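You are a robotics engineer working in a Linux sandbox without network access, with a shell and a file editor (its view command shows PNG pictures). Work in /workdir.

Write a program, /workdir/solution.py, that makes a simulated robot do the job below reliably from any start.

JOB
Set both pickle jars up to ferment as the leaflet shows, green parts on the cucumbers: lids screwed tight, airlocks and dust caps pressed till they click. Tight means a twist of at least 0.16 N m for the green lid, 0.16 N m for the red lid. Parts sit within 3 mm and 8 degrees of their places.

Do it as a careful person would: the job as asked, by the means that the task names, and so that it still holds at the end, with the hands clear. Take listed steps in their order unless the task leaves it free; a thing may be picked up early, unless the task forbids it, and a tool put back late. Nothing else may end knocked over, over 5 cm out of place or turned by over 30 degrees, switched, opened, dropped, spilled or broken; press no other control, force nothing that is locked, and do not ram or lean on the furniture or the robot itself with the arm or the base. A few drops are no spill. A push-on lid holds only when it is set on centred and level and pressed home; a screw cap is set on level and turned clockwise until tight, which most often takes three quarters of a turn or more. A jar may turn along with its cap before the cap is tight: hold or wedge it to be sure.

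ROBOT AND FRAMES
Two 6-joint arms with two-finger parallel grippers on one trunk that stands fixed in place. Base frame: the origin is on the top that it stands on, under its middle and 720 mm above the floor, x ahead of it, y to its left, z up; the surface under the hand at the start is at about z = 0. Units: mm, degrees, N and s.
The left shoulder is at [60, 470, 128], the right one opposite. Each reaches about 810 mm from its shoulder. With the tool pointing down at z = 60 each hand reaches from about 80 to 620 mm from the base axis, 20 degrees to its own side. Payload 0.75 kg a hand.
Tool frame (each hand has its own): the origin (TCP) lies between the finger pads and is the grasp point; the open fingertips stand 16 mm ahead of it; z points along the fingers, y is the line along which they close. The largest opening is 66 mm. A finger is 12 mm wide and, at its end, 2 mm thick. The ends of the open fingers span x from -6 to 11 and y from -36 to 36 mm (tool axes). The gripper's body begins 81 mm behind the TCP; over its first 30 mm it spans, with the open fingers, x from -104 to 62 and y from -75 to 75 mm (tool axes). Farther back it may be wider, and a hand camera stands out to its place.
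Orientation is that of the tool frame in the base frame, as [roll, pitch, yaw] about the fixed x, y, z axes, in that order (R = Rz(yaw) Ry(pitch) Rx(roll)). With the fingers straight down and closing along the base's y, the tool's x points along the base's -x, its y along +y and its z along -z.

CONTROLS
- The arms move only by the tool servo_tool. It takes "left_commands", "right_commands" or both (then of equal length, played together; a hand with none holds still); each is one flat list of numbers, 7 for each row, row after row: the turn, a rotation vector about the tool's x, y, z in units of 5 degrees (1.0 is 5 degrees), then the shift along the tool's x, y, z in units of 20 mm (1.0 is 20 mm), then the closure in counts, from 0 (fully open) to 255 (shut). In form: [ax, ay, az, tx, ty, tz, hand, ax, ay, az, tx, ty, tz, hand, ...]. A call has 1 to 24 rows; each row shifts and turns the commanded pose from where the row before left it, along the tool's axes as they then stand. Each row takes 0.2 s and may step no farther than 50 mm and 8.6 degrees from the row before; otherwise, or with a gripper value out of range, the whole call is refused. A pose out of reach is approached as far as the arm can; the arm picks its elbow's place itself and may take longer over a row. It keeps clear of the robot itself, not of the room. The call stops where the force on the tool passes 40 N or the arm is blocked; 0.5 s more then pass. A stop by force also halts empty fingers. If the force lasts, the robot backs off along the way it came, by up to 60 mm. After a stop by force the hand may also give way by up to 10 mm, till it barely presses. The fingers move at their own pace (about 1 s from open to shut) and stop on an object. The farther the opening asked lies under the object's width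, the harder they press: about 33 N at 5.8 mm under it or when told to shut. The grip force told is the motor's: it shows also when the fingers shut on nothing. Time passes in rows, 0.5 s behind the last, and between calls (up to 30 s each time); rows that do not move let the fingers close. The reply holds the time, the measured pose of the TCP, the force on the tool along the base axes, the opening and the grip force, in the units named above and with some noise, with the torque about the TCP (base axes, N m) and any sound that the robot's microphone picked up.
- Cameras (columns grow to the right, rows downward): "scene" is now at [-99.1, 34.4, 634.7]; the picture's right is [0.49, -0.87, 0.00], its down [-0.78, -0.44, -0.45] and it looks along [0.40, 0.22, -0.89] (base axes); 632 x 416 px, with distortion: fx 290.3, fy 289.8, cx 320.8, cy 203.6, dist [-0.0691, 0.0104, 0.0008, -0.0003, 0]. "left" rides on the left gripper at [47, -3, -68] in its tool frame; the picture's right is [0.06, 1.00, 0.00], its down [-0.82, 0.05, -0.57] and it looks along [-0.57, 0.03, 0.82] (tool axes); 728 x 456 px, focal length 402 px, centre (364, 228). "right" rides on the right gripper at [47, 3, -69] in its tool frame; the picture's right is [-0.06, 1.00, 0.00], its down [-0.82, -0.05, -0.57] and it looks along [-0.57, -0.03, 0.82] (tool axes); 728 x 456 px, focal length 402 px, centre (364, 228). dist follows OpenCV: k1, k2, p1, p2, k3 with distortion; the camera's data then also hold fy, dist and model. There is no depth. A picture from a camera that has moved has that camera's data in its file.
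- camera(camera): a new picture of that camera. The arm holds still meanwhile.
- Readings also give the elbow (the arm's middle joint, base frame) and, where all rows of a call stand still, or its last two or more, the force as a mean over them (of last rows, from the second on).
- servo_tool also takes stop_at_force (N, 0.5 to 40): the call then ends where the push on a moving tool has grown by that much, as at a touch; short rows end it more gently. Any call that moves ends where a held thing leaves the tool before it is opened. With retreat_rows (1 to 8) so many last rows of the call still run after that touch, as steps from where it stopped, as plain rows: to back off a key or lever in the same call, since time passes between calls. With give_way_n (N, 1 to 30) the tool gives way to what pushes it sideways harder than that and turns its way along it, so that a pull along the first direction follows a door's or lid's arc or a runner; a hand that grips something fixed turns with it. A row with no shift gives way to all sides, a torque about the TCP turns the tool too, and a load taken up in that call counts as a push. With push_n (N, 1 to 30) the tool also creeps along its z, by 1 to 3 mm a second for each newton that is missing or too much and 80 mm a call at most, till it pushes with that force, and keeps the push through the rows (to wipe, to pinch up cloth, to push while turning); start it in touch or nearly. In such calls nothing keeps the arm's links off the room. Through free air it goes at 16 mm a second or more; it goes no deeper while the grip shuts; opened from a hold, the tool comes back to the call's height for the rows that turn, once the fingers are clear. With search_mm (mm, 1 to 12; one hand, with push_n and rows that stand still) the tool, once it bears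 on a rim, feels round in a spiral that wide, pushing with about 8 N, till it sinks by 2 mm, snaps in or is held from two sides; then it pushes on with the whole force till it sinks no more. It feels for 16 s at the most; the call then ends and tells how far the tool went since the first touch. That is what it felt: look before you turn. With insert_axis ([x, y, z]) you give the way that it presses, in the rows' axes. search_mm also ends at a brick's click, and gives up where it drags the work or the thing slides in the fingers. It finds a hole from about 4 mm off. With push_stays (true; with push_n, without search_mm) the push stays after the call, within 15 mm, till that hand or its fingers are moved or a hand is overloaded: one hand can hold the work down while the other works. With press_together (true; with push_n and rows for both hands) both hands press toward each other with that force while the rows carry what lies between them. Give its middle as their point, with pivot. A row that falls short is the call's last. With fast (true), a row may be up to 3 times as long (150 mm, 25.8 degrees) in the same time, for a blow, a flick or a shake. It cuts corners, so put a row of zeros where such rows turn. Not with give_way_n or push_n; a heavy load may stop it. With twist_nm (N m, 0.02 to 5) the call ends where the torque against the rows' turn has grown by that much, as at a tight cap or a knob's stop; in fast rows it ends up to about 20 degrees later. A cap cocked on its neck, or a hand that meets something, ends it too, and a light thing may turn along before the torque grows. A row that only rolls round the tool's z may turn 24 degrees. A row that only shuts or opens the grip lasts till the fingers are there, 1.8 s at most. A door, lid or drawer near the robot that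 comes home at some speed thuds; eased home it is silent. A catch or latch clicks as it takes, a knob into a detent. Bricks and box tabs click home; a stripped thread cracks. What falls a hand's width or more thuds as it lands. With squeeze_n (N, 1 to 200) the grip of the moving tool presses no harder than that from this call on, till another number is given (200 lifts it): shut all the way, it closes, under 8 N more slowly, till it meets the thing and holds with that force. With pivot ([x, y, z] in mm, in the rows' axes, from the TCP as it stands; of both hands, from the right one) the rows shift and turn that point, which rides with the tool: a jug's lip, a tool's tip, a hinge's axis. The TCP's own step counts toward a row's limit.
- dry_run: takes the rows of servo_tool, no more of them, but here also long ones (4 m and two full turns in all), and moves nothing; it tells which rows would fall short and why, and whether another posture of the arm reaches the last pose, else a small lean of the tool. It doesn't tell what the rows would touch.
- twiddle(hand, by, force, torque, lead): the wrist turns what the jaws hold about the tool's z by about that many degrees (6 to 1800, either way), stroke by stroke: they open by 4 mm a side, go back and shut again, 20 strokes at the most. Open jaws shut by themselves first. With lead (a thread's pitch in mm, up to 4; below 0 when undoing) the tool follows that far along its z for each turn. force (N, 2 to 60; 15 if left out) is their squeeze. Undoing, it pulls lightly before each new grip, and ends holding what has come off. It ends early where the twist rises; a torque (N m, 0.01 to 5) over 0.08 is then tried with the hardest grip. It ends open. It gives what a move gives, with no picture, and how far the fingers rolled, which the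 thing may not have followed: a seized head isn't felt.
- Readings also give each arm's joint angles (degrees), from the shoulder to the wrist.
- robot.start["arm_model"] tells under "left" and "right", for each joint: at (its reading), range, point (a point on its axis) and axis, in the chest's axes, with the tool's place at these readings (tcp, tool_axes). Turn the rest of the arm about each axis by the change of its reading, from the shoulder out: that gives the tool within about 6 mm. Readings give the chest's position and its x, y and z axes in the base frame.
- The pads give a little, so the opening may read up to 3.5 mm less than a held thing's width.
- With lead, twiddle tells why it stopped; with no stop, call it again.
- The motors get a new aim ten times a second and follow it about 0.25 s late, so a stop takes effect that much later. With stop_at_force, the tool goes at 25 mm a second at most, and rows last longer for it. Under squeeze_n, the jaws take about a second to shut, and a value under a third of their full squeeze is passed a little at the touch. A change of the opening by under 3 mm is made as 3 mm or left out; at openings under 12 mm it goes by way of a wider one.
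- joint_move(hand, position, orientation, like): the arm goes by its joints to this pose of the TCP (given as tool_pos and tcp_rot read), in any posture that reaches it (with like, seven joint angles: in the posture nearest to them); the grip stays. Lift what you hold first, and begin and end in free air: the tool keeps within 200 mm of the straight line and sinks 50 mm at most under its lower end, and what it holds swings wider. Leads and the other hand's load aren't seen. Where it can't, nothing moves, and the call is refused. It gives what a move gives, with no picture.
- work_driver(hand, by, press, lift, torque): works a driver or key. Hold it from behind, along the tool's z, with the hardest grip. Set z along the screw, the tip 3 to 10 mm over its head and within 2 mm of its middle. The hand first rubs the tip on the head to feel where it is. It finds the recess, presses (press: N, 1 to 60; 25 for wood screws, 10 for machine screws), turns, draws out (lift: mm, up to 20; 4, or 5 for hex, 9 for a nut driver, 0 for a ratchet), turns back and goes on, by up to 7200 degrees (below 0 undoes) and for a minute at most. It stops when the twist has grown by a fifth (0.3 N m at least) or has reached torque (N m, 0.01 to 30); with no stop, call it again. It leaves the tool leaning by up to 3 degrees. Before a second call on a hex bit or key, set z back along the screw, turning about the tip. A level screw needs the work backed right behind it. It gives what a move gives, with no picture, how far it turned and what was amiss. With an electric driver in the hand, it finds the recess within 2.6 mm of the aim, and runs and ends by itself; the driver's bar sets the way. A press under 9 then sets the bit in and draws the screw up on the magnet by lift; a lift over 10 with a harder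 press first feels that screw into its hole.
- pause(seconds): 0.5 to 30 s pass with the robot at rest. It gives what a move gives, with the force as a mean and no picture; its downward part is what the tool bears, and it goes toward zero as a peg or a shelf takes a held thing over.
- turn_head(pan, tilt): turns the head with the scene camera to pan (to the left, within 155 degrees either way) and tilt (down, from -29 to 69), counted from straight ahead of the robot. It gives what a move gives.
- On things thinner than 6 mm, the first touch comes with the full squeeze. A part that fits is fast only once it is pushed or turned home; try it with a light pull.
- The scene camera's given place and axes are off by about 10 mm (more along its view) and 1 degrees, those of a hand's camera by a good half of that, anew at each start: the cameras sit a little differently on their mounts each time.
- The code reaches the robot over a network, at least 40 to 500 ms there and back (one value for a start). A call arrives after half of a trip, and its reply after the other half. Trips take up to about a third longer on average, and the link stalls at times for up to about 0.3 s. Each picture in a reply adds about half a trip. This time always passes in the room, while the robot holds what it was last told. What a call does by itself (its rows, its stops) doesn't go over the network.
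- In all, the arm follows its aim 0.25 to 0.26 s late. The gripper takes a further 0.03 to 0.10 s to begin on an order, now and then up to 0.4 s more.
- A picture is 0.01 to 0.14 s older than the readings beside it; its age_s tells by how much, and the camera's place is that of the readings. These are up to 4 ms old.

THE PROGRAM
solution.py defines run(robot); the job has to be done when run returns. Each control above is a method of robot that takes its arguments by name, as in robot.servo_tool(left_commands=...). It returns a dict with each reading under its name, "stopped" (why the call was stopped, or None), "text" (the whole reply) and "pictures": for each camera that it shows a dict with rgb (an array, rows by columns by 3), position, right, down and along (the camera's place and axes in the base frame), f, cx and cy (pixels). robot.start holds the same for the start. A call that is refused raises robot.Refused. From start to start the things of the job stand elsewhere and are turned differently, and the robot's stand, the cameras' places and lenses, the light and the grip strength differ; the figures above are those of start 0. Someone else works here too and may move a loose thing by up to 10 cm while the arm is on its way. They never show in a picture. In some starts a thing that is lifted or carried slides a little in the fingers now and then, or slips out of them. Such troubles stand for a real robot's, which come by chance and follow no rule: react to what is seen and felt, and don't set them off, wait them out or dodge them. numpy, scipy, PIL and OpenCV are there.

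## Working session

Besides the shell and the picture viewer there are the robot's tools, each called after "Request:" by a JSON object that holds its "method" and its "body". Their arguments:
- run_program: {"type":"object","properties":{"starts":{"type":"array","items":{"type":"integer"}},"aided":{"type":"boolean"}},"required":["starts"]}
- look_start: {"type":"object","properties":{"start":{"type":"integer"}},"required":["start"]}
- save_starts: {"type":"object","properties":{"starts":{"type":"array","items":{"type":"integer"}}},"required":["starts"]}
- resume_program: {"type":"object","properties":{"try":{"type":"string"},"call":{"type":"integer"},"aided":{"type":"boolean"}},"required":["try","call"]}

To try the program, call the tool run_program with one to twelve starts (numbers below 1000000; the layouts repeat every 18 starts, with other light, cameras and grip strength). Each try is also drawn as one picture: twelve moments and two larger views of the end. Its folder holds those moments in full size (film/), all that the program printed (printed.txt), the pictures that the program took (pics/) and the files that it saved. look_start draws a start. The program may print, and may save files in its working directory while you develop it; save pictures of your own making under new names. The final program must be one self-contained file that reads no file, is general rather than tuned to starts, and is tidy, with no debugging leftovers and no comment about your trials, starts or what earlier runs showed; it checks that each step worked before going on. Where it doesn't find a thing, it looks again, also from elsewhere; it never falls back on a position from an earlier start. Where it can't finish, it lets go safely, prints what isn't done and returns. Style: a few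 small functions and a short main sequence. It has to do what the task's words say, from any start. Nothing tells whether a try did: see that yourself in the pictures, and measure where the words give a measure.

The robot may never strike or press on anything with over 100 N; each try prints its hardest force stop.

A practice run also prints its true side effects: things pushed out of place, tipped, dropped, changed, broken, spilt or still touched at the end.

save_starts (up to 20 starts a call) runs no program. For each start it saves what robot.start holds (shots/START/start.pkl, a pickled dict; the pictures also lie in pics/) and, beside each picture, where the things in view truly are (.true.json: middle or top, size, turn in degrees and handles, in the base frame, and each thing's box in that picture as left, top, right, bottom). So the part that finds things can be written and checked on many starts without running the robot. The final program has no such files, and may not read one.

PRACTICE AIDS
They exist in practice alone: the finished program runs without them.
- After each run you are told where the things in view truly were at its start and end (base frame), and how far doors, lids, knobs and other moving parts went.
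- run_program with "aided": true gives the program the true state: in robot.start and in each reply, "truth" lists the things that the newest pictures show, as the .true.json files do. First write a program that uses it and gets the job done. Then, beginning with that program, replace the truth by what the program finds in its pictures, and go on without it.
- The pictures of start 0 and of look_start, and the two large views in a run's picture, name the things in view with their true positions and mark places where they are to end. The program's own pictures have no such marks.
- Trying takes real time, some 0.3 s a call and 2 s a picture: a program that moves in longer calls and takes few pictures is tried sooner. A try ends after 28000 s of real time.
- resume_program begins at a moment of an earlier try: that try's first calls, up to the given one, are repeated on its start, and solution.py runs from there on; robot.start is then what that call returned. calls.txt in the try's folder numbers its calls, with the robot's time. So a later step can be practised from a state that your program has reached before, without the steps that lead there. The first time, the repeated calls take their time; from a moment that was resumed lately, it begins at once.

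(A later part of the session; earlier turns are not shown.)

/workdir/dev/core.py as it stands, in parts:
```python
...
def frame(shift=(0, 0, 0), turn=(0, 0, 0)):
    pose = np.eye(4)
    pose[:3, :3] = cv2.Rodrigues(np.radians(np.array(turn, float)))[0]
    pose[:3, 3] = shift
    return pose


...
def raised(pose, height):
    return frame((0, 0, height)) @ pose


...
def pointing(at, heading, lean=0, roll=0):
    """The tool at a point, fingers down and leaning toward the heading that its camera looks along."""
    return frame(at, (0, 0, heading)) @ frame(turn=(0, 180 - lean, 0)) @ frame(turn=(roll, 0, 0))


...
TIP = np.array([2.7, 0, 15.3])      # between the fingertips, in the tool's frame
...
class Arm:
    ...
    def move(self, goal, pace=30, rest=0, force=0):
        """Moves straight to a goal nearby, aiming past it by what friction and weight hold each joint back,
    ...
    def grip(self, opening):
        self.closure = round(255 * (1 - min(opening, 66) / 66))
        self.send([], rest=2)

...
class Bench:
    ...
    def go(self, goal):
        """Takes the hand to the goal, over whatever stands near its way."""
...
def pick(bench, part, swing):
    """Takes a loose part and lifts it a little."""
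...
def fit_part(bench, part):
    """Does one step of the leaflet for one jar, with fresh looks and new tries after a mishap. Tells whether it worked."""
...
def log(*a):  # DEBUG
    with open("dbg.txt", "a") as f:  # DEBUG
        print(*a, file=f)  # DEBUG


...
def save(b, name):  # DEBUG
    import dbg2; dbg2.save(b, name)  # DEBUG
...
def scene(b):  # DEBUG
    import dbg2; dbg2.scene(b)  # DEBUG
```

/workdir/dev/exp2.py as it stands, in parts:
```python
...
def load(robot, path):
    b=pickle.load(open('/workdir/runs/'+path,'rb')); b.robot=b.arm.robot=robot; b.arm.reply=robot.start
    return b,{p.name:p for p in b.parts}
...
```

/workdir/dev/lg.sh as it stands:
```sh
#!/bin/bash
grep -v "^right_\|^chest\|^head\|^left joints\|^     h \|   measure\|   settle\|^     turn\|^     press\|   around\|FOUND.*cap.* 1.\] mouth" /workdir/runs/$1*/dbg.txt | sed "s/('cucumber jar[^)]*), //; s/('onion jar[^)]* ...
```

```bash
cd /workdir && sed -n 420,830p dev/core.py
```

```text
        """Joint angles near the given ones that bring the tool to the pose."""
        for _ in range(60):
            now, slopes = self.chain(angles)
            step = np.linalg.lstsq(slopes, gap(pose, now), rcond=None)[0]
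            angles = angles + step / max(1, abs(step).max() / 20)
            if abs(step).max() < 1e-3:
                return np.r_[angles[:5], wrap(angles[5])]
        raise Failed("a pose is out of reach")

    def read(self, reply):
        turn = Rotation.from_euler("xyz", reply["left_tcp_rot"], degrees=True).as_rotvec(degrees=True)
        self.angles = self.solve(frame(reply["left_tool_pos"], turn), np.array(reply["left_joint angles"])[self.JOINTS])
        self.opening, self.twist = reply["left_width"], reply["left_ft_torque"][2]
        self.push = reply.get("left_mean force", reply["left_ft_force"])[2]
        self.sounds += reply.get("heard", "")
        self.reply = reply  # DEBUG
        if "heard" in reply: log("      HEARD", reply["heard"])  # DEBUG

    def anchor(self):
        """Makes the commanded pose a known one; for free air."""
        self.aim = self.angles + self.sag(self.angles)
        pose = self.chain(self.aim)[0]
        try:
            self.read(self.robot.joint_move(
                hand="left", position=pose[:3, 3].tolist(), like=np.insert(self.aim, 2, 0).tolist(),
                orientation=Rotation.from_matrix(pose[:3, :3]).as_euler("xyz", degrees=True).tolist()))
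        except self.robot.Refused as refusal:  # DEBUG
            log("      ANCHOR REFUSED", refusal)  # DEBUG
            self.aim = self.angles  # DEBUG
        except self.robot.Refused:
            self.aim = self.angles

    @property
    def pose(self):
        return self.chain(self.angles + self.offsets)[0]

    @property
    def holds(self):
        return self.closure == 255 and self.opening > 3

    @property
    def clicked(self):
        return "snap" in self.sounds or "click" in self.sounds

    def angles_for(self, pose):
        return self.solve(pose, self.angles + self.offsets) - self.offsets

    def sag(self, angles):
        """Degrees by which each joint trails its aim under the arm's own weight."""
        reach = norm((carry(self.chain(angles)[0], self.wrist) - self.shoulder)[:2])
        return np.array([0, 0.6 - 0.0036 * reach, -0.5, 0, 0, 0])

    def bearing(self, point):
        x, y = point[:2] - self.shoulder[:2]
        return np.degrees(np.arctan2(y, x))

    def headroom(self, pose):
        """How far the tool could rise from this pose; below zero where it is out of reach."""
        x, y, z = carry(pose, self.wrist) - self.shoulder
        room = self.REACH ** 2 - x * x - y * y
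        return np.sqrt(room) - z if room > 0 else -self.REACH

    def reaches(self, pose):
        return self.headroom(pose) > 0 and (abs(self.angles_for(pose) - self.limits.mean(1)) < np.ptp(self.limits, axis=1) / 2 - 6).all()

    def meets_itself(self, pose):
        """Whether the arm would meet the robot's body on its way down to this pose."""
        above = raised(pose, min(100, self.headroom(pose)))
        rows = self.rows([self.angles_for(above), self.angles_for(pose)], np.inf, np.inf)
        return "row 2: the arm would meet" in self.robot.dry_run(left_commands=np.ravel(rows).tolist())["text"]

    def rows(self, aims, pace, turn_pace=8.3):
        """Rows that take the commanded pose through those of these joint angles, on straight lines."""
        rows, poses = [], [self.chain(aim)[0] for aim in [self.aim, *aims]]
        for start, end in zip(poses, poses[1:]):
            turn, shift = turn_of(inv(start) @ end), end[:3, 3] - start[:3, 3]
            count = int(max(norm(shift) / pace, norm(turn) / turn_pace)) + 1
            for k in range(count):
                step = shift @ (start @ frame(turn=turn * k / count))[:3, :3] / count
                rows.append([*turn / count / 5, *step / 20, self.closure])
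        return rows

    def send(self, aims, pace=30, rest=0):
        """Moves through these aims at pace mm a row, then stands still for so many rows."""
        rows = self.rows(aims, pace) + [[0] * 6 + [self.closure]] * rest
        self.aim = [self.aim, *aims][-1]
        for first in range(0, len(rows), 24):
            reply = self.robot.servo_tool(left_commands=np.ravel(rows[first:first + 24]).tolist())
            self.read(reply)
            if reply["stopped"] or "out of reach" in reply["text"]:
                log("      STOP", reply["stopped"], reply["text"][-400:])  # DEBUG
                self.anchor()
                raise Failed(reply["stopped"] or "a pose is out of reach")

    def move(self, goal, pace=30, rest=0, force=0):
        """Moves straight to a goal nearby, aiming past it by what friction and weight hold each joint back,
        and by what it takes to push straight down with that force."""
        wanted = self.angles_for(goal)
        way = np.sign(wanted - self.angles) * (abs(wanted - self.angles) > 0.05)
        lag = np.clip(self.aim - self.angles - self.sag(self.angles), -self.FRICTION - 0.2, self.FRICTION + 0.2)
        lag = np.where(way, way * (0.5 * np.maximum(way * lag, 0.6 * self.FRICTION) + 0.45 * self.FRICTION), lag)
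        if force:
            torques = -force * np.degrees(self.chain(wanted)[1][2]) / 1000
            lag = torques / self.STIFFNESS + np.clip(torques, -self.FRICTION, self.FRICTION)
        before = self.angles  # DEBUG
        self.send([wanted + self.sag(wanted) + lag], pace, rest)
        lagfile(before, wanted, self.aim, self.angles, self.sag(wanted), [force, self.push, self.closure, rest, self.reply["time_s"]])  # DEBUG

    def settle(self, goal, within, tip=(0, 0, 0)):
        """Moves until the tip, a point in the tool's frame, is at its place and stays there."""
        steady = False
        for tries in range(12):
            miss = gap(goal @ frame(tip), self.pose @ frame(tip))
            there = max(norm(miss[:2]), abs(miss[2]) / 2, norm(miss[3:]) - 0.4) < within * (1 + tries / 10)
            if there and steady:
                break
            if there:
                self.send([], rest=1)
            else:
                self.move(goal, 10)
            steady = there
        log("   settle", tries, miss.round(2))  # DEBUG

    def path(self, goal):
        """Joint angles and poses on the way to the goal by which the joints turn evenly."""
        start, end = self.angles + self.offsets, self.angles_for(goal) + self.offsets
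        steps = np.linspace(start, end, int((abs(end - start) / [4, 4, 4, 7, 7, 7]).max()) + 2)
        return [(angles, self.chain(angles)[0]) for angles in steps]

    def travel(self, goal, level, pace=40):
        """Goes up to the level, as far as the arm reaches, across, and down to the goal."""
        aims = []
        for angles, pose in self.path(goal):
            angles = self.solve(raised(pose, min(max(level - pose[2, 3], 0), self.headroom(pose))), angles)
            aims.append(angles - self.offsets + self.sag(angles))
        self.send(aims, pace)
        self.move(goal, pace)

    def grip(self, opening):
        self.closure = round(255 * (1 - min(opening, 66) / 66))
        self.send([], rest=2)

    def picture(self):
        reply = self.robot.camera(camera="left")
        self.sounds += reply.get("heard", "")
        picture = Picture(reply["pictures"]["left"])
        self.angles = picture.angles = self.solve(picture.pose @ inv(self.read_mount), self.angles)
        picture.pose = self.pose @ self.mount
        picture.mask_fingers(self.mount, self.opening)
        picture.truth = reply.get("truth")  # DEBUG
        return picture


# ---------------------------------------------------------------- looking

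# Views of the stand that tell the joints' offsets apart: heading from the arm's bearing, lean, roll, camera height.
CALIBRATION_VIEWS = [(30, 0, 0, 320), (-50, 10, 8, 290), (-50, -12, -8, 260), (40, 15, -8, 250), (100, -10, 8, 280)]
# Rounds of views of the board (place along it, heading from the arm's bearing), and the stances to try (height, lean).
SURVEY_VIEWS = [[(-240, -10), (-240, 40), (0, 50), (240, 15), (240, 80)], [(120, -60), (0, 0), (-120, 45), (-320, 20), (320, -40), (120, 100)]]
SURVEY_STANCES = [(420, -10), (420, 5), (350, -10), (350, 5), (320, 15), (300, 25), (350, -25)]
CLOSE_STANCES = [(200, 0), (200, 15), (260, 0), (260, 20), (260, -20), (330, 0), (300, 30)]
HEAD_TURNS = [(25, 50), (5, 55), (45, 45), (25, 60)]
MATCH = 0.5                         # the share of a thing's edges that has to show
LIKELY, SURE = 0.19, 0.4            # ratings of a part's outline and colour together
FLAT = (2, 2, 0.3, 0.01, 0.01, 2)   # how far a fit may move a thing that stands on the board
LEVEL = (2, 2, 0.01, 0.01, 0.01, 2)
FREE = (2, 2, 2, 1, 1, 1)
HAND_BODY = np.r_[grid(np.linspace(-104, 62, 9), span(75, 25), [-81]), grid([66], span(24, 24), [-54])]


class Bench:
    """What is known of the things, and the ways to find out more."""

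    def __init__(self, robot):
        self.robot, self.arm = robot, Arm(robot)
        self.board, self.stand = Thing("board"), Thing("stand")
        self.parts = [Thing(kind, colour) for kind in PARTS for colour in ("green", "red")]
        self.placed, self.held, self.in_hand, self.taken_at = [], None, None, None

    def viewpoint(self, point, height, heading, lean=0, roll=0):
        """The tool's pose at which its camera, that high above the point, sees it just over the fingers."""
        camera = pointing((0, 0, 0), heading, lean, roll) @ self.arm.mount
        ray = camera[:3, :3] @ (0, -0.3, 1)
        return frame(point + ray * height / ray[2] - camera[:3, 3]) @ camera @ inv(self.arm.mount)

    def find_stand(self, scene):
        """Finds the stand and the board under it in a picture of the scene camera."""
        middle = (330, 100, BOARD_TOP)
        for thing, half, step, turn in ((self.stand, (300, 600), 3, 4), (self.board, (450, 600), 5, 1.5)):
            thing.pose = Plan([scene], patch(middle, half, step)).best(thing, span(90, turn))[0]
            middle = thing.pose[:3, 3]
            match = self.measure(thing, [scene], thing.nearby(10, 2, turn=2), (3, 3, 0.01, 0.01, 0.01, 2))
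            if match < 0.4:
                raise Failed(f"the {thing.name} is not to be seen")

    def calibrate(self):
        """Finds the joints' offsets and the camera's mount from pictures of the stand, the board and the fingers."""
        arm, fixed, sights = self.arm, [self.stand, self.board], []
        guesses, pictures, x = [thing.pose for thing in fixed], [], np.zeros(18)

        def views_of(x):
            arm.offsets, arm.mount = np.r_[0, x[:5]], mount @ nudge(x[5:11])
            for thing, guess, (dx, dy, turn) in zip(fixed, guesses, x[11:17].reshape(2, 3)):
                thing.pose = guess @ frame((dx, dy, x[17]), (0, 0, turn))
            for picture, slack in zip(pictures, x[18:].reshape(-1, 6)):
                picture.pose = arm.chain(picture.angles + arm.offsets)[0] @ arm.mount @ nudge(slack)
            return [inv(arm.mount)] + [inv(picture.pose) @ thing.pose for picture in pictures for thing in fixed]

        for heading, lean, roll, height in CALIBRATION_VIEWS:
            middle = carry(self.stand.pose, (0, 0, STAND_TOP))
            arm.travel(self.viewpoint(middle, height, arm.bearing(middle) + heading, lean, roll), 0)
            if not pictures:
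                sights.append(self.find_fingers())
                mount = arm.mount
            pictures.append(arm.picture())
            new = [(pictures[-1], thing.edges(pictures[-1].pose[:3, 3], fixed)) for thing in fixed]
            x = np.r_[x, self.register(new, fixed, 8 if len(pictures) < 3 else 3)]
            sights += new
            spread = [1, 1, 3, 3, 3] + [1] * 3 + [0.5] * 3 + [20, 20, 3] * 2 + [0.5] + ([0.4] * 3 + [0.07] * 3) * len(pictures)
            x, matches = fit(sights, views_of, spread, (5, 8, 5, 3, 2), x)
            log("calib", x[:18].round(2), np.round(matches, 2))  # DEBUG
        log("slacks", abs(x[18:].reshape(-1, 6)).max(0).round(2))  # DEBUG
        if np.median(matches) < 0.5 or abs(x[18:]).max() > 1.5:
            raise Failed("the hand's camera could not be calibrated")
        return pictures

    def register(self, sights, things, wide):
        """The shift and turn of a picture's camera at which the things' edges fall on the picture's."""
        picture = sights[0][0]
        trials = np.array([frame((0, 0, z), turn) for *turn, z in grid(span(wide, 0.5), span(wide, 0.5), span(6, 1.5), span(10, 10))])
        views = [inv(picture.pose) @ thing.pose for thing in things]
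        score = sum(picture.support(edges[::4], inv(trials) @ view, 3).sum(1) for view, (_, edges) in zip(views, sights))
        best = trials[score.argmax()]
        x, _ = fit(sights, lambda x: [inv(best @ nudge(x)) @ view for view in views], [10] * 3 + [3] * 3, (8, 6, 4, 3))
        return gap(best @ nudge(x), np.eye(4))

    def find_fingers(self):
        """Finds where the camera sits on the hand."""
        arm, picture, edges = self.arm, self.arm.picture(), finger_edges(self.arm.opening)
        picture.free[2:-2, 2:-2] = 1
        trials = np.array([inv(arm.mount @ frame(shift)) for shift in grid(span(18, 1), span(18, 1), span(18, 3))])
        view = trials[picture.support(edges, trials, 5).mean(1).argmax()]
        x, match = fit([(picture, edges)], lambda x: [nudge(x) @ view], [4] * 3 + [1] * 3, (12, 8, 5, 3, 2))
        arm.mount = inv(nudge(x) @ view)
        log("mount", gap(inv(arm.read_mount) @ arm.mount, np.eye(4)).round(2), match)  # DEBUG
        return picture, edges

    def measure(self, thing, pictures, trials, spread, tries=1):
        """Corrects a thing's pose: the best of the trial poses, then a fit. Gives the share of its edges that match."""
        def sights(pose):
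            return [(picture, thing.edges(picture.pose[:3, 3], [self.held], pose)) for picture in pictures]

        def refined(pose):
            x, matches = fit(sights(pose), lambda x: [inv(picture.pose) @ thing.moved(nudge(x), pose)
                                                      for picture in pictures], spread)
            return max(matches), thing.moved(nudge(x), pose)

        score = sum(picture.support(edges, inv(picture.pose) @ trials, 2).sum(1) for picture, edges in sights(thing.pose))
        before = thing.pose  # DEBUG
        match, thing.pose = max(map(refined, trials[np.argsort(-score)[:tries]]), key=lambda found: found[0])
        log("   measure", thing.name, gap(thing.pose, before).round(2), np.round([match], 2))  # DEBUG
        return match

    def look(self, point, heading, stances):
        """A picture of the point from the first of the stances that the arm can take, in a list, or none."""
        for height, lean in stances:
            pose = self.viewpoint(point, height, self.arm.bearing(point) + heading, lean)
            if self.arm.reaches(pose) and self.clearance(raised(pose, -0.15 * height)) > 0:
                self.go(pose)
                return [self.arm.picture()]
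        return []

    def survey(self, pictures=()):
        """Finds the stand and all loose parts; where one is missing, looks again from other sides."""
        pictures = list(pictures)
        for views in SURVEY_VIEWS:
            for along, heading in views:
                pictures += self.look(carry(self.board.pose, (0, along, 0)), heading, SURVEY_STANCES)
            if self.find_parts(pictures):
                return

    def ground(self, points):
        """The height of the board or the table under these points."""
        on_board = (abs(carry(inv(self.board.pose), points)[..., :2]) < BOARD_HALF).all(-1)
        return self.board.pose[2, 3] - BOARD_TOP * ~on_board

    def plan(self, pictures, centre, half, step):
        places = patch(centre, half, step)
        places[..., 2] = self.ground(places)
        return Plan(pictures, places)

    def find_parts(self, pictures):
        """Finds the stand and the loose parts in these pictures. Tells whether all are there."""
        corners = carry(self.board.pose, EDGES["board"][:, :3])
        plan, old = self.plan(pictures, self.board.pose[:3, 3], np.ptp(corners, axis=0)[:2] / 2 + 110, 2), self.stand.pose
        if self.measure(self.stand, pictures, self.stand.nearby(4, 2, turn=2), FLAT) < MATCH:
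            self.stand.pose = plan.best(self.stand, turn_of(old)[2] + span(45, 3))[0]
            self.measure(self.stand, pictures, self.stand.nearby(4, 2, turn=2), FLAT)
        for part in self.placed:
            part.pose = self.stand.pose @ inv(old) @ part.pose
        on_board = plan.places[..., 2] > self.board.pose[2, 3] - 1
        self.wood = np.median(plan.layer(0)[on_board][:, 2:], axis=0)
        free = (abs(carry(inv(self.stand.pose), plan.places)[..., :2]) > np.add(STAND_HALF, 8)).any(2)
        free = free * np.where(on_board, 1, 0.6)
        loose = [part for kind in SEARCH_ORDER for part in self.parts if part.kind == kind and part not in self.placed]
        for part in loose:
            rating, pose = self.locate(part, plan, free, part.rests()[:1])
            if rating < SURE and part.kind in MOUTHS:
                rating, pose = self.locate(part, plan, free, part.rests())
            part.pose = pose if rating > LIKELY else None
            for x, y, radius, _ in part.columns() if part.pose is not None else ():
                free *= norm(plan.places[..., :2] - (x, y), axis=2) > radius + 6
        for first, second in zip(loose, loose[1:]):
            if first.kind == second.kind in ("weight", "float"):
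                first.pose, second.pose = sorted((first.pose, second.pose), key=lambda pose: (
                    -np.inf if pose is None else -carry(inv(self.stand.pose), pose[:3, 3])[1]))
        return all(part.pose is not None for part in loose)

    def locate(self, part, plan, weight, rests):
        """How well the plan shows the part in the likeliest of these rests, and its pose there."""
        shade = SHADES.get(part.name, SHADES[part.colour if part.kind in ("lid", "airlock", "cap") else "white"])
        found = []
        for rest in rests:
            lying = 45 < tilt_of(rest) < 135
            likeness = plan.likeness(*(part.radius, 5) if lying else PARTS[part.kind].face, self.wood, shade)
            turns = range(0, 360, 10) if lying else span(45, 6) if part.kind == "jar" else [0]
            pose, score = plan.best(part, turns, likeness * weight, rest)
            for turn in (0, 180) if lying else (0,):
                part.pose = part.moved(frame(turn=(0, 0, turn)), pose)
                match = self.measure(part, plan.pictures, part.nearby(2, 1, turn=4 * lying), FLAT)
                found.append((score * match * (match > MATCH) * (1 + mouth_shows(part, plan.pictures)), part.pose))
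                log("FOUND", part.name, part.middle.round(1), part.pose[:3, 2].round(2), "mouth %.2f" % mouth_shows(part, plan.pictures), round(score, 2), round(match, 2))  # DEBUG
        return max(found, key=lambda one: one[0])

    def examine(self, part):
        """Looks closely, from several sides, which way up a part is."""
        middle = part.middle
        pictures = sum((self.look(middle, heading, CLOSE_STANCES) for heading in (-75, 0, 75)), [])
        if pictures:
            _, part.pose = self.locate(part, self.plan(pictures, middle, (70, 70), 1), 1, part.rests())
            for picture in pictures: show(self, picture, [part], "close")  # DEBUG

    def read_labels(self, pictures):
        """Turns the stand's frame so that the pocket with the green label lies along its y."""
        greener = 0
        for picture in pictures:
            view = inv(picture.pose) @ self.stand.pose
            side = np.sign(inv(view)[0, 3]) * STAND_HALF[0]
            pixels = picture.pixels(carry(view, grid([side], [POCKET_Y, -POCKET_Y], span(6, 2) + STAND_TOP / 2)
                                          + span(20, 2)[:, None, None] * (0, 1, 0))).reshape(21, 2, -1, 2).swapaxes(0, 1)
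            if abs(inv(view)[0, 3]) > 2 * abs(side) and picture.sample(picture.free, pixels).all():
                red, green, _ = picture.sample(picture.image, pixels).mean((1, 2)).T
                greener += (green - red) @ (1, -1)
        log("labels", greener)  # DEBUG
        if abs(greener) < 20:
            raise Failed("the stand's labels are not to be seen")
        if greener < 0:
            self.stand.pose = self.stand.pose @ frame(turn=(0, 0, 180))

    def finger_tips(self):
        """Points on the outer corners of the fingers, in the tool's frame."""
        up = np.array([0, 12, 25, 45, 70])
        return np.concatenate([np.c_[x, side * (self.arm.opening / 2 + 2.2 + 0.43 * up), TIP[2] - up]
                               for x in (-2 - 0.36 * up, 8 + 0.22 * up) for side in (-1, 1)])

    def hand_points(self):
        """Points on the underside of the hand and on what it holds, in the tool's frame."""
        held = [carry(self.in_hand, rim(z, radius, count=12)[:, :3])
                for radius, *ends in (BULK[self.held.kind] if self.held else ()) for z in ends]
        return np.concatenate([self.finger_tips(), HAND_BODY] + held)

    def obstacles(self, but=()):
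        """Upright cylinders in the hand's way: x, y, radius, top."""
        things = [thing for thing in [self.stand] + self.parts if thing.pose is not None and thing not in (self.held, *but)]
        return np.array([(*self.arm.shoulder[:2], *ARM_FOOT)] + [column for thing in things for column in thing.columns()])

    def clearance(self, pose, but=()):
        """The room around the hand at this pose; none if it is too near the ground."""
        hand = carry(pose, np.r_[self.finger_tips(), HAND_BODY])
        if (hand[:, 2] - self.ground(hand) < 1.5 + 0.02 * norm(hand - carry(pose, TIP), axis=1)).any():
            return 0
        points, (x, y, radius, top) = carry(pose, self.hand_points())[..., None], self.obstacles(but).T
        return np.maximum(np.hypot(points[:, 0] - x, points[:, 1] - y) - radius, points[:, 2] - top).min()

    def choose(self, options, rise, but=()):
        """Of (cost, pose) options, a cheap pose that leaves room around the hand and can be left upward."""
        arm = self.arm
        rated = [(cost - 3 * min(room, 10), k) for k, (cost, pose) in enumerate(options) if (room := self.clearance(pose, but)) > 0]
        for pose in (options[k][1] for _, k in sorted(rated)):
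            if arm.reaches(raised(pose, rise)) and arm.reaches(pose) and not arm.meets_itself(pose):
                return pose
        raise Failed("the hand finds no way to get there")

    def go(self, goal):
        """Takes the hand to the goal, over whatever stands near its way."""
        level, points, (x, y, radius, top) = 0, self.hand_points(), self.obstacles().T
        for _, pose in self.arm.path(goal):
            at = carry(pose, points)[..., None]
            ground = np.where(np.hypot(at[:, 0] - x, at[:, 1] - y) < radius + 25, top, 0).clip(LOW_PARTS)
            level = max(level, pose[2, 3] + (ground + 12 - at[:, 2]).max())
        self.arm.travel(goal, level, 15 if self.held else 40)

    def see_held(self):
        """Finds how the held part lies in the fingers now."""
        arm, part = self.arm, self.held
        picture = arm.picture()
        if not arm.holds:
            raise Failed(f"the {part.name} is not in the fingers")
        part.pose, tip = arm.pose @ self.in_hand, arm.pose @ frame(TIP)
        held_length = part.top - carry(inv(self.in_hand), TIP)[2]
        slid = np.array([raised(tip @ frame((x, 0, 0), (0, pitch, 0)) @ inv(tip) @ part.pose, -drop) for x, drop, pitch in
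```

```bash
cd /workdir && sed -n 830,1200p dev/core.py; cat dev/dbg2.py
```

```text
        slid = np.array([raised(tip @ frame((x, 0, 0), (0, pitch, 0)) @ inv(tip) @ part.pose, -drop) for x, drop, pitch in
                         grid(span(5, 1), np.arange(-4.5, held_length + 3, 1.5), span(18, 3))])
        fits = []
        for bonus, trials, tries in ((0.1, part.nearby(2, 1), 1), (0, slid, 20)):
            part.pose = arm.pose @ self.in_hand
            fits.append((self.measure(part, [picture], trials, FREE, tries) + bonus, part.pose))
        match, part.pose = max(fits, key=lambda found: found[0])
        show(self, picture, [part], "held" if match >= 0.55 else "heldbad")  # DEBUG
        if match < 0.55:
            raise Failed(f"the {part.name} lies askew in the fingers")
        self.in_hand = inv(arm.pose) @ part.pose
        log("   in hand", self.in_hand[:3, 3].round(2), np.degrees(self.in_hand[:3, 2]).round(1), arm.opening)  # DEBUG
        return picture

    def sees(self, thing, rise=0):
        """Looks at a thing from where the hand is, and tells whether it is within a few millimetres of where it was."""
        picture, before = self.arm.picture(), thing.pose
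        trials = thing.nearby(6, 1, rise, 4 if thing.kind in ("jar", "stand") or tilt_of(before) > 45 else 0)
        match = self.measure(thing, [picture], trials, (2, 2, 0.5 + rise / 3, 0.01, 0.01, 2))
        show(self, picture, [thing], "see")  # DEBUG
        log("   AT", thing.name, thing.pose[:3, 3].round(2), round(match, 2))  # DEBUG
        self.last = picture  # DEBUG
        if match < MATCH:
            thing.pose = before
        return match >= MATCH

    def see(self, thing, rise=0):
        if not self.sees(thing, rise):
            raise Failed(f"the {thing.name} is not where it should be")


# ---------------------------------------------------------------- handling

def base_of(bench, part):
    """The thing that a part goes onto."""
    kind = PARTS[part.kind].base
    return next((other for other in bench.parts if (other.kind, other.colour) == (kind, part.colour)), bench.stand)


def place_of(bench, part, height):
    """The pose of a part that high above the foot of its base."""
    side = {"green": POCKET_Y, "red": -POCKET_Y}[part.colour] if part.kind == "jar" else 0
    return base_of(bench, part).pose @ frame((0, side, height))


def hover(bench, pose, height, turn=0):
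    """Brings the empty hand over a place, upright and facing away from the shoulder but for the turn."""
    bench.go(pointing(carry(pose, (0, 0, height)), bench.arm.bearing(pose[:3, 3]) + turn))


def grasps(part, facing):
    """(cost, pose) of the ways to take a part. The cheapest keep the hand upright, now and once the part is, and facing."""
    height, fallen = PARTS[part.kind].grip, tilt_of(part.pose) > 45
    for heading in range(0, 360, 90 if part.kind == "jar" else 15):
        for lean in FALLEN_LEANS if fallen else LEANS:
            for depth in (4, 0) if fallen else (0,):
                rise = max(height, part.top / 2) if fallen else height + 5 * abs(np.sin(np.radians(lean)))
                tool = part.pose @ pointing((0, 0, rise), heading, lean) @ frame((0, 0, depth) - TIP)
                if abs(tool[2, 1]) < 0.1:
                    yield max(abs(lean), 180 - tilt_of(tool)) + abs(wrap(heading_of(tool) - facing)) / 15 - 3 * depth, tool


def pick(bench, part, swing):
    """Takes a loose part and lifts it a little."""
    arm = bench.arm
    grip = inv(part.pose) @ bench.choose(list(grasps(part, arm.bearing(part.middle) + swing)), 70, [part])
    bench.go(part.pose @ grip @ frame((0, 0, -50)))
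    log("PICK", part.name, "heading", heading_of(part.pose @ grip).round(), "tilt", (180 - tilt_of(part.pose @ grip)).round(), "own", (180 - tilt_of(grip)).round(), "room", np.round(bench.clearance(part.pose @ grip, [part])))  # DEBUG
    bench.see(part)
    goal = part.pose @ grip
    arm.settle(goal @ frame((0, 0, PARTS[part.kind].grip - part.top - 6)), 1.2, TIP)
    arm.move(goal, 8)
    arm.settle(goal, 0.6, TIP)
    arm.grip(0)
    bench.held, bench.in_hand, bench.taken_at = part, inv(arm.pose) @ part.pose, part.pose
    log("  gripped", arm.opening, arm.reply["left_grip_force"], gap(arm.pose @ frame(TIP), goal @ frame(TIP)).round(1))  # DEBUG
    arm.move(raised(goal, 30), 8)
    bench.see_held()


def lower(arm, goal, tip, start, end):
    """Steps the tool down from start to end, in mm above the goal. Gives the height at which it met something."""
    free_push = -np.inf
    for step, height in enumerate(np.linspace(start, end, int((start - end) / 1.9) + 2)[1:]):
        arm.move(raised(goal, height), 4, rest=2)
        reached = gap(arm.pose @ frame(tip), goal @ frame(tip))[2]
        log("     h", height.round(1), gap(arm.pose @ frame(tip), goal @ frame(tip))[:3].round(1), arm.push)  # DEBUG
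        if step < 2:
            free_push = max(free_push, arm.push)
        elif arm.push > free_push + 4 and reached > height + 0.3 or reached > height + 4.5:
            return reached
    return None


def aim_at(bench, part, turn):
    """Looks at the held part and past it, and gives the tool's pose that seats it, and whether its base showed."""
    base, picture = base_of(bench, part), bench.see_held()
    before = base.pose
    seen = base.kind == "airlock" and bench.measure(base, [picture], base.nearby(3, 0.5), LEVEL) > MATCH
    log("   around", [(t.kind, round(float(matched(picture, t.edges(picture.pose[:3, 3], [part]), inv(picture.pose) @ t.pose)), 2)) for t in (bench.stand, base)])  # DEBUG
    show(bench, picture, [base], "past")  # DEBUG
    base.pose = base.pose if seen else before
    return place_of(bench, part, PARTS[part.kind].seat) @ turn @ inv(bench.in_hand), seen


def insert(bench, part, swing):
    """Carries the held part to its base and lowers it in; where it meets the rim, tries again close by."""
    arm, spec = bench.arm, PARTS[part.kind]
    seat, depth = place_of(bench, part, spec.seat), spec.entry - spec.seat
    facing = arm.bearing(seat[:3, 3]) + swing
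    options = []
    for turn in range(0, 360, 90 if part.kind == "jar" else 10):
        pose = seat @ frame(turn=(0, 0, turn))
        tool = pose @ inv(bench.in_hand)
        options.append((abs(turn_of(pose @ inv(part.pose))[2] if part.kind == "jar" else wrap(heading_of(tool) - facing)) / 10, tool))
    stack = [bench.stand] + [other for other in bench.placed if other.colour == part.colour]
    goal = bench.choose(options, depth + 20, stack)
    turn = inv(seat) @ goal @ bench.in_hand
    bench.go(raised(goal, depth + 16))
    for hop in range(16):
        hop_shift = frame(0.55 * np.sqrt(hop) * np.array([np.cos(2.4 * hop), np.sin(2.4 * hop), 0]))
        goal, tip = hop_shift @ aim_at(bench, part, turn)[0], bench.in_hand[:3, 3]
        tipped = goal @ frame(tip, (0, -7 * (part.kind == "cap"), 0)) @ frame(-tip)
        arm.settle(raised(tipped, depth + 7), 0.6, tip)
        if part.kind == "float":
            fingers = carry(inv(bench.in_hand), bench.finger_tips())
            end = depth + 1.5 - fingers[norm(fingers[:, :2], axis=1) < 32, 2].min()
            met = lower(arm, goal, tip, depth + 7, end)
            if met is None or met < end + 4:
                goal, seen = aim_at(bench, part, turn)
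                if not seen:
                    raise Failed("the airlock is not where it should be")
                arm.settle(raised(goal, end if met is None else met + 1), 0.4, bench.in_hand[:3, 3])
                return
        else:
            met = lower(arm, tipped, tip, depth + 7, -7)
            if met is None:
                raise Failed(f"the {part.name} meets nothing at its place")
            if met < min(depth / 2, 4):
                if part.kind == "cap":
                    arm.move(frame(gap(arm.pose @ frame(tip), goal @ frame(tip))[:3] * (1, 1, 0)) @ goal, 2, rest=2)
                    log("     levelled", gap(arm.pose @ frame(tip), goal @ frame(tip)).round(1), arm.push)  # DEBUG
                return
        log("   HOP", hop, met)  # DEBUG
        arm.move(raised(goal, depth + 14), 6)
    raise Failed(f"the {part.name} does not go in")


def let_go(bench, width, rise=45):
    """Opens the fingers a little, draws them up and opens them fully."""
    arm = bench.arm
    if bench.held:
        bench.held.pose = arm.pose @ bench.in_hand
    pose, bench.held = arm.pose, None
    arm.move(raised(pose, 0.5), 4)
    arm.grip(width)
    arm.move(raised(pose, min(rise, arm.headroom(pose))), 8)
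    arm.anchor()
    arm.grip(66)


def sits(bench, part, height):
    """Looks, if need be from two sides, whether the part sits that high on its base."""
    place, before = place_of(bench, part, height), part.pose
    for turn in (0, 50):
        hover(bench, place, part.top + 55, turn)
        part.pose = place
        if bench.sees(part, 1.5) and norm(gap(part.pose, place)[:3]) < 5:
            log("  SEAT", part.name, gap(part.pose, place).round(1)); truth(bench.last, part)  # DEBUG
            return True
        part.pose = before
    return False


def press(arm, most):
    """Pushes down harder and harder, from where the tool stands. Tells whether something clicked."""
    pose = arm.pose
    for force in np.arange(6, most + 1, 2):
        if arm.clicked or arm.pose[2, 3] < pose[2, 3] - 4:
            break
        arm.move(pose, 2, rest=3, force=force)
        log("     press", force, gap(arm.pose, pose)[:3].round(1), arm.push)  # DEBUG
    return arm.clicked


def click_home(bench, part):
    """Presses a part home with the shut fingertips, unless it has clicked already."""
    arm, spec = bench.arm, PARTS[part.kind]
    if arm.clicked:
        return
    hover(bench, part.pose, part.top + 55)
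    bench.see(part, 3)
    goal = pointing(carry(part.pose, (0, 0, spec.face[0])), arm.bearing(part.pose[:3, 3])) @ frame(-TIP)
    start = part.top - spec.face[0] + 7
    arm.grip(0)
    arm.move(raised(goal, start + 6), 12)
    arm.settle(raised(goal, start), 0.6, TIP)
    clicked = lower(arm, goal, TIP, start, -6) is not None and press(arm, 36)
    let_go(bench, 0)
    if not clicked:
        raise Failed(f"the {part.name} does not click")


def screw(bench, lid):
    """Turns the lid clockwise, stroke by stroke, until it takes well over the twist that is asked for."""
    arm, twists, firm = bench.arm, [], 0
    for _ in range(4):
        def grasp():
            return pointing(carry(lid.pose, (0, 0, PARTS["lid"].grip + TIP[2] + 1)), arm.bearing(lid.pose[:3, 3]) + 160)

        bench.go(raised(grasp(), 45))
        before = lid.pose  # DEBUG
        bench.see(lid, 4.5)
        log('   HALFDIFF', (gap(lid.pose, before)[:3] @ arm.pose[:3, :2] / 2).round(2))  # DEBUG
        arm.settle(raised(grasp(), 20), 1)
        arm.move(grasp(), 6)
        arm.settle(grasp(), 0.6)
        arm.grip(0)
        if abs(arm.opening - PARTS["lid"].width) > 4:
            raise Failed(f"the {lid.name} is not in the fingers")
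        goal, twist = grasp(), 0
        while arm.angles[5] > arm.limits[5, 0] + 20 and firm < 4 and twist < 2 * TIGHT:
            goal = goal @ frame(turn=(0, 0, np.interp(twist, (0.3 * TIGHT, 1.3 * TIGHT), (8, 2.5))))
            goal[2, 3] = arm.pose[2, 3] - (2 if twist > TIGHT / 2 else 0.5)
            arm.move(goal, rest=2)
            twists.append(arm.twist)
            twist = arm.twist - np.median(twists[:20])
            firm += twist > 1.5 * TIGHT
            log("     turn", arm.angles[5].round(), round(twist, 2), arm.twist, gap(arm.pose, grasp())[:3].round(1), arm.push)  # DEBUG
        lid.pose = raised(lid.pose, arm.pose[2, 3] - grasp()[2, 3])
        let_go(bench, 66)
        if firm >= 4 or twist >= 2 * TIGHT:
            return
    raise Failed(f"the {lid.name} does not get tight")


def set_down(bench, place, margin):
    """Lowers the held part onto a place on the ground, turned as suits the hand, and lets go."""
    arm, part = bench.arm, bench.held
    poses = [part.moved(frame(turn=(0, 0, turn)), place) @ frame(turn=(0, 0, roll)) @ inv(bench.in_hand)
             for turn, roll in grid(range(0, 360, 30), range(0, 360, 15))]
    goal = bench.choose([(norm(turn_of(pose @ inv(arm.pose))) / 10 + 100 * abs(pose[2, 1]), pose) for pose in poses], margin + 10)
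    bench.go(raised(goal, margin + 5))
    arm.settle(raised(goal, margin), 0.6, TIP)
    lower(arm, goal, TIP, margin, -10)
    let_go(bench, arm.opening + 7)


def bring(bench, part, swing):
    """Takes a loose part and sets it on its base. One that is upside down is first laid on its side."""
    if tilt_of(part.pose) > 135:
        side = frame((*part.middle[:2], bench.ground(part.middle))) @ part.rests()[2]
        pick(bench, part, swing)
        set_down(bench, side, 12)
        bench.examine(part)
    hover(bench, place_of(bench, part, PARTS[part.kind].entry), 130 if part.kind == "jar" else 55)
    bench.see(base_of(bench, part), 1.5 * (part.kind != "jar"))
    pick(bench, part, swing)
    bench.arm.sounds = ""
    insert(bench, part, swing)
    if part.kind == "airlock":
        press(bench.arm, 24)
    let_go(bench, bench.arm.opening + 7)


def recover(bench):
    """Gets the hand free and empty, setting a held part back where it was taken from."""
    arm, margin = bench.arm, 12
    if bench.held and arm.holds:
        arm.move(raised(arm.pose, min(25, arm.headroom(arm.pose))), 6)
        try:
            bench.see_held()
        except Failed:
            margin = 35
    if bench.held and arm.holds:
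        set_down(bench, bench.taken_at, margin)
    else:
        let_go(bench, arm.opening + 7)


def fit_part(bench, part):
    """Does one step of the leaflet for one jar, with fresh looks and new tries after a mishap. Tells whether it worked."""
    spec = PARTS[part.kind]
    for attempt, swing in enumerate((0, 0, 45, -45, 90, -90)):
        try:
            if attempt:
                recover(bench)
                bench.survey()
                for other in bench.parts:
                    if other.kind == part.kind in MOUTHS and other not in bench.placed and other.pose is not None:
                        bench.examine(other)
            if part not in bench.placed:
                if part.pose is not None:
                    bring(bench, part, swing)
                if not sits(bench, part, spec.seat):
                    raise Failed(f"the {part.name} does not sit on its place")
                bench.placed.append(part)
            if part.kind in FINISH:
                FINISH[part.kind](bench, part)
                if not sits(bench, part, spec.home):
                    raise Failed(f"the {part.name} is not home")
            return True
        except (Failed, bench.robot.Refused) as mishap:
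            print(f"{part.name}, try {attempt + 1}: {mishap}")
            log("MISHAP", part.name, attempt, mishap, bench.arm.reply["time_s"], bench.arm.opening)  # DEBUG
            scene(bench)  # DEBUG
    recover(bench)
    return False


FINISH = dict(lid=screw, airlock=click_home, cap=click_home)


def look_around(bench):
    """Finds the stand, calibrates the hand's camera on it and finds the parts; failing that, looks from elsewhere."""
    robot, start = bench.robot, bench.arm.pose
    scene = robot.start["pictures"]["scene"]
    for pan, tilt in HEAD_TURNS:
        try:
            bench.find_stand(Picture(scene))
            pictures = bench.calibrate()
            bench.read_labels(pictures)
            return bench.survey(pictures)
        except Failed as mishap:
            reason = mishap
            log("MISHAP look", reason)  # DEBUG
            bench.arm.offsets, bench.arm.mount = np.zeros(6), bench.arm.read_mount
            bench.arm.travel(start, 0)
            robot.turn_head(pan=pan, tilt=tilt)
            scene = robot.camera(camera="scene")["pictures"]["scene"]
    raise reason


def withdraw(bench):
    """Leaves the hand empty and clear of everything."""
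    if bench.held or bench.arm.closure:
        recover(bench)
    hover(bench, bench.board.pose @ frame((-60, 0, 0)), 330)


def run(robot):
    bench, done = Bench(robot), []
    try:
        look_around(bench)
        for part in bench.parts:
            save(bench, part.name)  # DEBUG
            if all(other in done for other in bench.parts[bench.parts.index(part) % 2:bench.parts.index(part):2]):
                done += [part] * fit_part(bench, part)
        withdraw(bench)
    except (Failed, robot.Refused) as mishap:
        print("Stopped:", mishap)
    left = [part.name for part in bench.parts if part not in done]
    print("Not done: " + ", ".join(left) if left else "Both jars are set up.")


def log(*a):  # DEBUG
    with open("dbg.txt", "a") as f:  # DEBUG
        print(*a, file=f)  # DEBUG


def show(b, pic, things, tag):  # DEBUG
    import dbg2; dbg2.show(b, pic, things, tag)  # DEBUG
def truth(pic, part):  # DEBUG
    import dbg2; dbg2.truth(pic, part)  # DEBUG
def save(b, name):  # DEBUG
    import dbg2; dbg2.save(b, name)  # DEBUG
def lagfile(*a):  # DEBUG
    with open("lag.txt", "a") as f: print(*np.round(np.concatenate(a), 3), file=f)  # DEBUG
def scene(b):  # DEBUG
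    import dbg2; dbg2.scene(b)  # DEBUG
import numpy as np, cv2, pickle
from numpy.linalg import inv
np.set_printoptions(suppress=True, linewidth=200, precision=2)
def log(*a):
    with open("dbg.txt","a") as f: print(*a,file=f)
cnt=[0]
def show(b,pic,things,tag=''):
    cnt[0]+=1
    im=pic.rgb[...,::-1].copy()
    for t in things:
        if t.pose is None: continue
        E=t.edges(pic.pose[:3,3],[b.held])
        if not len(E): continue
        for u in pic.project(E,inv(pic.pose)@t.pose)[0]:
            if abs(u).max()<1500: cv2.circle(im,tuple(np.round(u*16).astype(int)),12,(255,60,0),-1,cv2.LINE_AA,4)
    cv2.imwrite(f'ov{cnt[0]:03d}_{things[0].name}_{tag}.jpg'.replace(' ','_'),im)
def truth(pic,part):
    tr=getattr(pic,'truth',None)
    if not tr: return
    tr=tr['things'] if isinstance(tr,dict) else tr
    log('    TRUTH',[(t['name'].split()[-1],t['centre'],t['yaw'],t['tilt']) for t in tr if 'yaw' in t and np.hypot(*(np.array(t['centre'][:2])-part.pose[:2,3]))<30])
def save(b,name):
    b.last=None; r=b.robot; rep=b.arm.reply; b.robot=b.arm.robot=b.arm.reply=None
    pickle.dump(b,open(f'state_{name}.pkl'.replace(' ','_'),'wb')); b.robot=b.arm.robot=r; b.arm.reply=rep
    log('=== STEP',name,'time',rep['time_s'])
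def scene(b):
    r=b.robot.camera(camera='scene'); cnt[0]+=1
    cv2.imwrite(f'ov{cnt[0]:03d}_scene.jpg',r['pictures']['scene']['rgb'][...,::-1])
    tr=r.get('truth')
    if tr:
        tr=tr['things'] if isinstance(tr,dict) else tr
        log('    SCENE',[(t['name'],[int(v) for v in t['centre']],t.get('tilt')) for t in tr if 'yaw' in t])
```

```bash
cd /workdir && cat > dev/exp3.py <<'EOF'
import pickle, dbg2, core, time
from core import *
from exp2 import load
def drop(b,part,at,heading,lean,pick_lean=0):
    """test only: takes a part and lets it fall from a tilted hand"""
    arm=b.arm; old=part.pose
    L=core.LEANS
    try:
        if pick_lean: core.LEANS=(pick_lean,)
        pick(b,part,0); core.LEANS=L
        b.go(pointing(at,heading,lean)@frame(-TIP))
    except Failed as e:
        log('drop failed',e)
    core.LEANS=L
    arm.grip(66); b.held=None; part.pose=old
    arm.move(raised(arm.pose,80)); log('DROPPED',part.name); scene(b)
def deep(robot):
    b,P=load(robot,'025_start134/state_green_float.pkl'); arm=b.arm; arm.limits[4,0]=15
    b.wood=None
    drop(b,P['green float'],(300,400,60),-10,42)
    save(b,'green float'); print(fit_part(b,P['green float']))
    drop(b,P['red float'],(280,0,70),-40,42)
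    save(b,'red float'); print(fit_part(b,P['red float']))
EOF
cat solution.py
```

```text
import sys; sys.path.insert(0,'/workdir/dev')
from exp3 import deep as run
```

Request:
{"method": "resume_program", "body": {"try": "025_start134", "call": 579, "aided": true}}

```text
start 134: the program ran to its end; ended at 1008 s after 228 calls; force stops 0; side effects: none; picture: runs/031_start134/film.png
truly, at the start (base frame, mm): cucumber jar middle [320.0, 365.0, 65.0], turned -90.0 degrees; pickle weight middle [225.0, 255.0, 24.0], turned -90.0 degrees; airlock float middle [220.0, 503.0, 29.0], turned -90.0 degrees; onion jar middle [320.0, 5.0, 65.0], turned -90.0 degrees; pickle weight middle [225.0, 115.0, 24.0], turned -90.0 degrees; airlock float middle [220.0, -133.0, 29.0], turned -90.0 degrees; green lid middle [226.0, 345.0, 24.0], turned -90.0 degrees; green airlock middle [295.0, 460.0, 51.0], turned -90.0 degrees; green dust cap middle [220.0, 433.0, 18.0], turned -90.0 degrees; red lid middle [226.0, 25.0, 24.0], turned -90.0 degrees; red airlock middle [295.0, -90.0, 51.0], turned -90.0 degrees; red dust cap middle [220.0, -63.0, 18.0], turned -90.0 degrees; teal gym shorts middle [409.0, -324.0, 34.0], its own corners (two of the hem, then the upper outer ends) [[363.0, -314.0, 1.0], [372.0, -443.0, 1.0], [476.0, -442.0, 5.0], [502.0, -294.0, 2.0]], the middle of its top edge [429.0, -400.0, 1.0], 18% lying open; jar stand middle [330.0, 185.0, 27.0], turned -90.0 degrees; pickling leaflet middle [576.0, 518.0, 133.0], turned -92.0 degrees; pickling board middle [300.0, 185.0, 11.0], turned -90.0 degrees
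truly, at the end (base frame, mm): cucumber jar middle [328.0, 241.0, 75.0], turned -93.0 degrees; airlock float middle [330.0, 241.0, 182.0], turned -104.0 degrees; onion jar middle [328.0, 131.0, 75.0], turned -93.0 degrees; airlock float middle [327.0, 131.0, 182.0], turned -42.0 degrees; green lid middle [328.0, 241.0, 126.0], turned 111.0 degrees; green airlock middle [328.0, 241.0, 166.0], turned -131.0 degrees; green dust cap middle [220.0, 433.0, 18.0], turned -90.0 degrees; red lid middle [328.0, 131.0, 126.0], turned 163.0 degrees; red airlock middle [328.0, 131.0, 166.0], turned -81.0 degrees; red dust cap middle [220.0, -63.0, 18.0], turned -90.0 degrees; teal gym shorts middle [409.0, -324.0, 34.0], its own corners (two of the hem, then the upper outer ends) [[363.0, -314.0, 1.0], [372.0, -443.0, 1.0], [476.0, -442.0, 5.0], [502.0, -294.0, 2.0]], the middle of its top edge [429.0, -400.0, 1.0], 18% lying open; jar stand middle [328.0, 186.0, 27.0], turned -90.0 degrees; pickling board middle [300.0, 185.0, 11.0], turned -90.0 degrees
green float, try 1: the green float is not where it should be
True
red float, try 1: the red float is not where it should be
True
```

```bash
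cd /workdir && dev/lg.sh 031 220; ls runs/031_start134 | head -80
```

```text
PICK green float heading 15.0 tilt 0.0 own 0.0 room 15.0
   AT green float [222.67 504.46  11.48] 0.99
  gripped 20.0 30.9 [ 0.2  0.2 -0.5 -0.1  0.2 -0.1]
   in hand [ 2.5  -0.26 35.84] [  0.    0.7 -57.3] 20.0
DROPPED green float
    SCENE [('airlock float', [282, 398, 23], 90), ('airlock float', [220, -133, 29], 0), ('green lid', [328, 241, 126], 0), ('green airlock', [328, 241, 166], 0), ('green dust cap', [220, 433, 18], 0), ('red lid', [328, 
=== STEP green float time 738.4
   AT green airlock [332.59 241.39 127.57] 0.94
PICK green float heading 15.0 tilt 0.0 own 0.0 room 15.0
   AT green float [228.03 499.23  11.65] 0.21
MISHAP green float 0 the green float is not where it should be 749.7 65.7
    SCENE [('airlock float', [282, 398, 23], 90), ('airlock float', [220, -133, 29], 0), ('green lid', [328, 241, 126], 0), ('green airlock', [328, 241, 166], 0), ('green dust cap', [220, 433, 18], 0), ('red lid', [328, 
FOUND green float [ 222.8 -133.8   28.9] [0. 0. 1.] mouth 0.00 0.66 1.0
FOUND red float [286.3 400.2  28.8] [-0.  0.  1.] mouth 0.00 0.24 0.71
FOUND red float [286.3 400.2  28.8] [-0.  0.  1.] mouth 0.00 0.24 0.71
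FOUND red float [291.  400.   28.8] [-0. -0. -1.] mouth -0.25 0.22 0.52
FOUND red float [284.4 399.5  22.8] [ 0.99  0.14 -0.  ] mouth 0.13 0.59 0.75
FOUND red float [284.8 399.5  22.8] [-0.99 -0.14 -0.  ] mouth 0.00 0.59 0.78
FOUND green float [274.7 399.4  28.8] [ 0. -0.  1.] mouth 0.00 0.19 0.43
FOUND green float [276.5 398.   28.8] [-0. -0. -1.] mouth -0.23 0.19 0.35
FOUND green float [285.3 399.   23.1] [0.99 0.14 0.  ] mouth 0.00 0.59 0.84
FOUND green float [285.2 399.   23.1] [-0.99 -0.13  0.  ] mouth 0.00 0.59 1.0
FOUND red float [ 223.2 -134.8   28.8] [-0. -0.  1.] mouth 0.00 0.62 0.96
FOUND red float [ 223.2 -134.7   28.8] [ 0. -0. -1.] mouth -0.50 0.32 0.77
FOUND red float [ 231.7 -149.4   22.7] [1.   0.06 0.  ] mouth 0.00 0.28 0.54
FOUND red float [ 233.4 -149.2   22.7] [-1.   -0.03 -0.  ] mouth 0.00 0.28 0.45
   AT green airlock [332.53 241.49 127.45] 0.93
PICK green float heading 8.0 tilt 45.0 own 45.0 room 10.0
   AT green float [301.43 399.64  22.55] 0.98
  gripped 20.4 31.2 [-0.   0.3 -0.1  0.2 -0.  -0. ]
   in hand [-14.77   0.2   27.57] [ 40.4  -0.  -40.6] 20.4
   in hand [-14.66   0.23  27.46] [ 40.4  -0.1 -40.6] 20.4
   in hand [-14.52   0.26  27.38] [ 40.2  -0.2 -40.8] 20.4
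   AT green float [334.36 241.23 164.71] 1.0
  SEAT green float [ 0.9 -1.5 -0.7 -0.   0.   0. ]
    TRUTH [('jar', [328.0, 241.0, 75.0], -93.0, 0), ('float', [330.0, 241.0, 182.0], -104.0, 0), ('lid', [328.0, 241.0, 126.0], 111.0, 0), ('airlock', [328.0, 241.0, 166.0], -131.0, 0)]
PICK red float heading -75.0 tilt 17.0 own 17.0 room 39.0
   AT red float [ 223.3  -134.08   11.99] 0.77
  gripped 20.4 30.8 [-0.6 -0.4  1.9 -0.1  0.1 -0.3]
   in hand [10.38  0.29 37.07] [-17.   -0.3 -54.7] 20.4
DROPPED red float
    SCENE [('airlock float', [330, 241, 182], 0), ('airlock float', [282, -4, 29], 0), ('green airlock', [328, 241, 166], 0), ('green dust cap', [220, 433, 18], 0), ('red airlock', [328, 131, 166], 0), ('red dust cap', [
=== STEP red float time 900.0
   AT red airlock [332.01 131.23 127.43] 0.93
PICK red float heading -75.0 tilt 17.0 own 17.0 room 39.0
   AT red float [ 224.13 -133.08   11.79] 0.17
MISHAP red float 0 the red float is not where it should be 907.9 65.6
    SCENE [('airlock float', [330, 241, 182], 0), ('airlock float', [282, -4, 29], 0), ('green lid', [328, 241, 126], 0), ('green airlock', [328, 241, 166], 0), ('red lid', [328, 131, 126], 0), ('red airlock', [328, 131,
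FOUND red float [285.8  -4.1  29. ] [-0. -0.  1.] mouth 0.00 0.73 1.0
FOUND red float [285.7  -4.6  29.1] [-0.  0.  1.] mouth 0.00 0.68 0.99
FOUND red float [285.6  -4.6  29. ] [-0.  0. -1.] mouth -0.50 0.39 0.73
FOUND red float [283.4  -0.6  22.8] [-0.44 -0.9   0.  ] mouth 0.00 0.29 0.33
FOUND red float [283.   -1.4  22.7] [ 0.45  0.89 -0.  ] mouth 0.00 0.29 0.33
   AT red airlock [331.61 131.78 127.39] 0.93
PICK red float heading -60.0 tilt 0.0 own 0.0 room 20.0
   AT red float [285.76  -4.11  11.58] 1.0
  gripped 20.4 30.8 [ 0.2  0.3 -1.2 -0.2  0.  -0.1]
   in hand [ 1.8  -0.15 34.66] [ -0.5   0.6 -57.3] 20.4
   in hand [ 1.91 -0.2  34.49] [ -0.5   0.7 -57.3] 20.4
   in hand [ 1.83 -0.14 34.57] [ -0.5   0.5 -57.3] 20.4
   AT red float [331.75 131.71 165.03] 1.0
  SEAT red float [-0.3  0.6 -0.4 -0.   0.   0. ]
    TRUTH [('jar', [328.0, 131.0, 75.0], -93.0, 0), ('float', [327.0, 131.0, 182.0], -42.0, 0), ('lid', [328.0, 131.0, 126.0], 163.0, 0), ('airlock', [328.0, 131.0, 166.0], -81.0, 0)]
calls.txt
dbg.txt
film
film.png
lag.txt
ov001_green_float_see.jpg
ov002_green_float_held.jpg
ov003_scene.jpg
ov004_green_airlock_see.jpg
ov005_green_float_see.jpg
ov006_scene.jpg
ov007_green_float_close.jpg
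ov008_green_float_close.jpg
ov009_green_float_close.jpg
ov010_red_float_close.jpg
ov011_green_airlock_see.jpg
ov012_green_float_see.jpg
ov013_green_float_held.jpg
ov014_green_float_held.jpg
ov015_green_airlock_past.jpg
ov016_green_float_held.jpg
ov017_green_airlock_past.jpg
ov018_green_float_see.jpg
ov019_red_float_see.jpg
ov020_red_float_held.jpg
ov021_scene.jpg
ov022_red_airlock_see.jpg
ov023_red_float_see.jpg
ov024_scene.jpg
ov025_red_float_close.jpg
ov026_red_float_close.jpg
ov027_red_float_close.jpg
ov028_red_airlock_see.jpg
ov029_red_float_see.jpg
ov030_red_float_held.jpg
ov031_red_float_held.jpg
ov032_red_airlock_past.jpg
ov033_red_float_held.jpg
ov034_red_airlock_past.jpg
ov035_red_float_see.jpg
pics
printed.txt
solution.py
state_green_float.pkl
state_red_float.pkl
```

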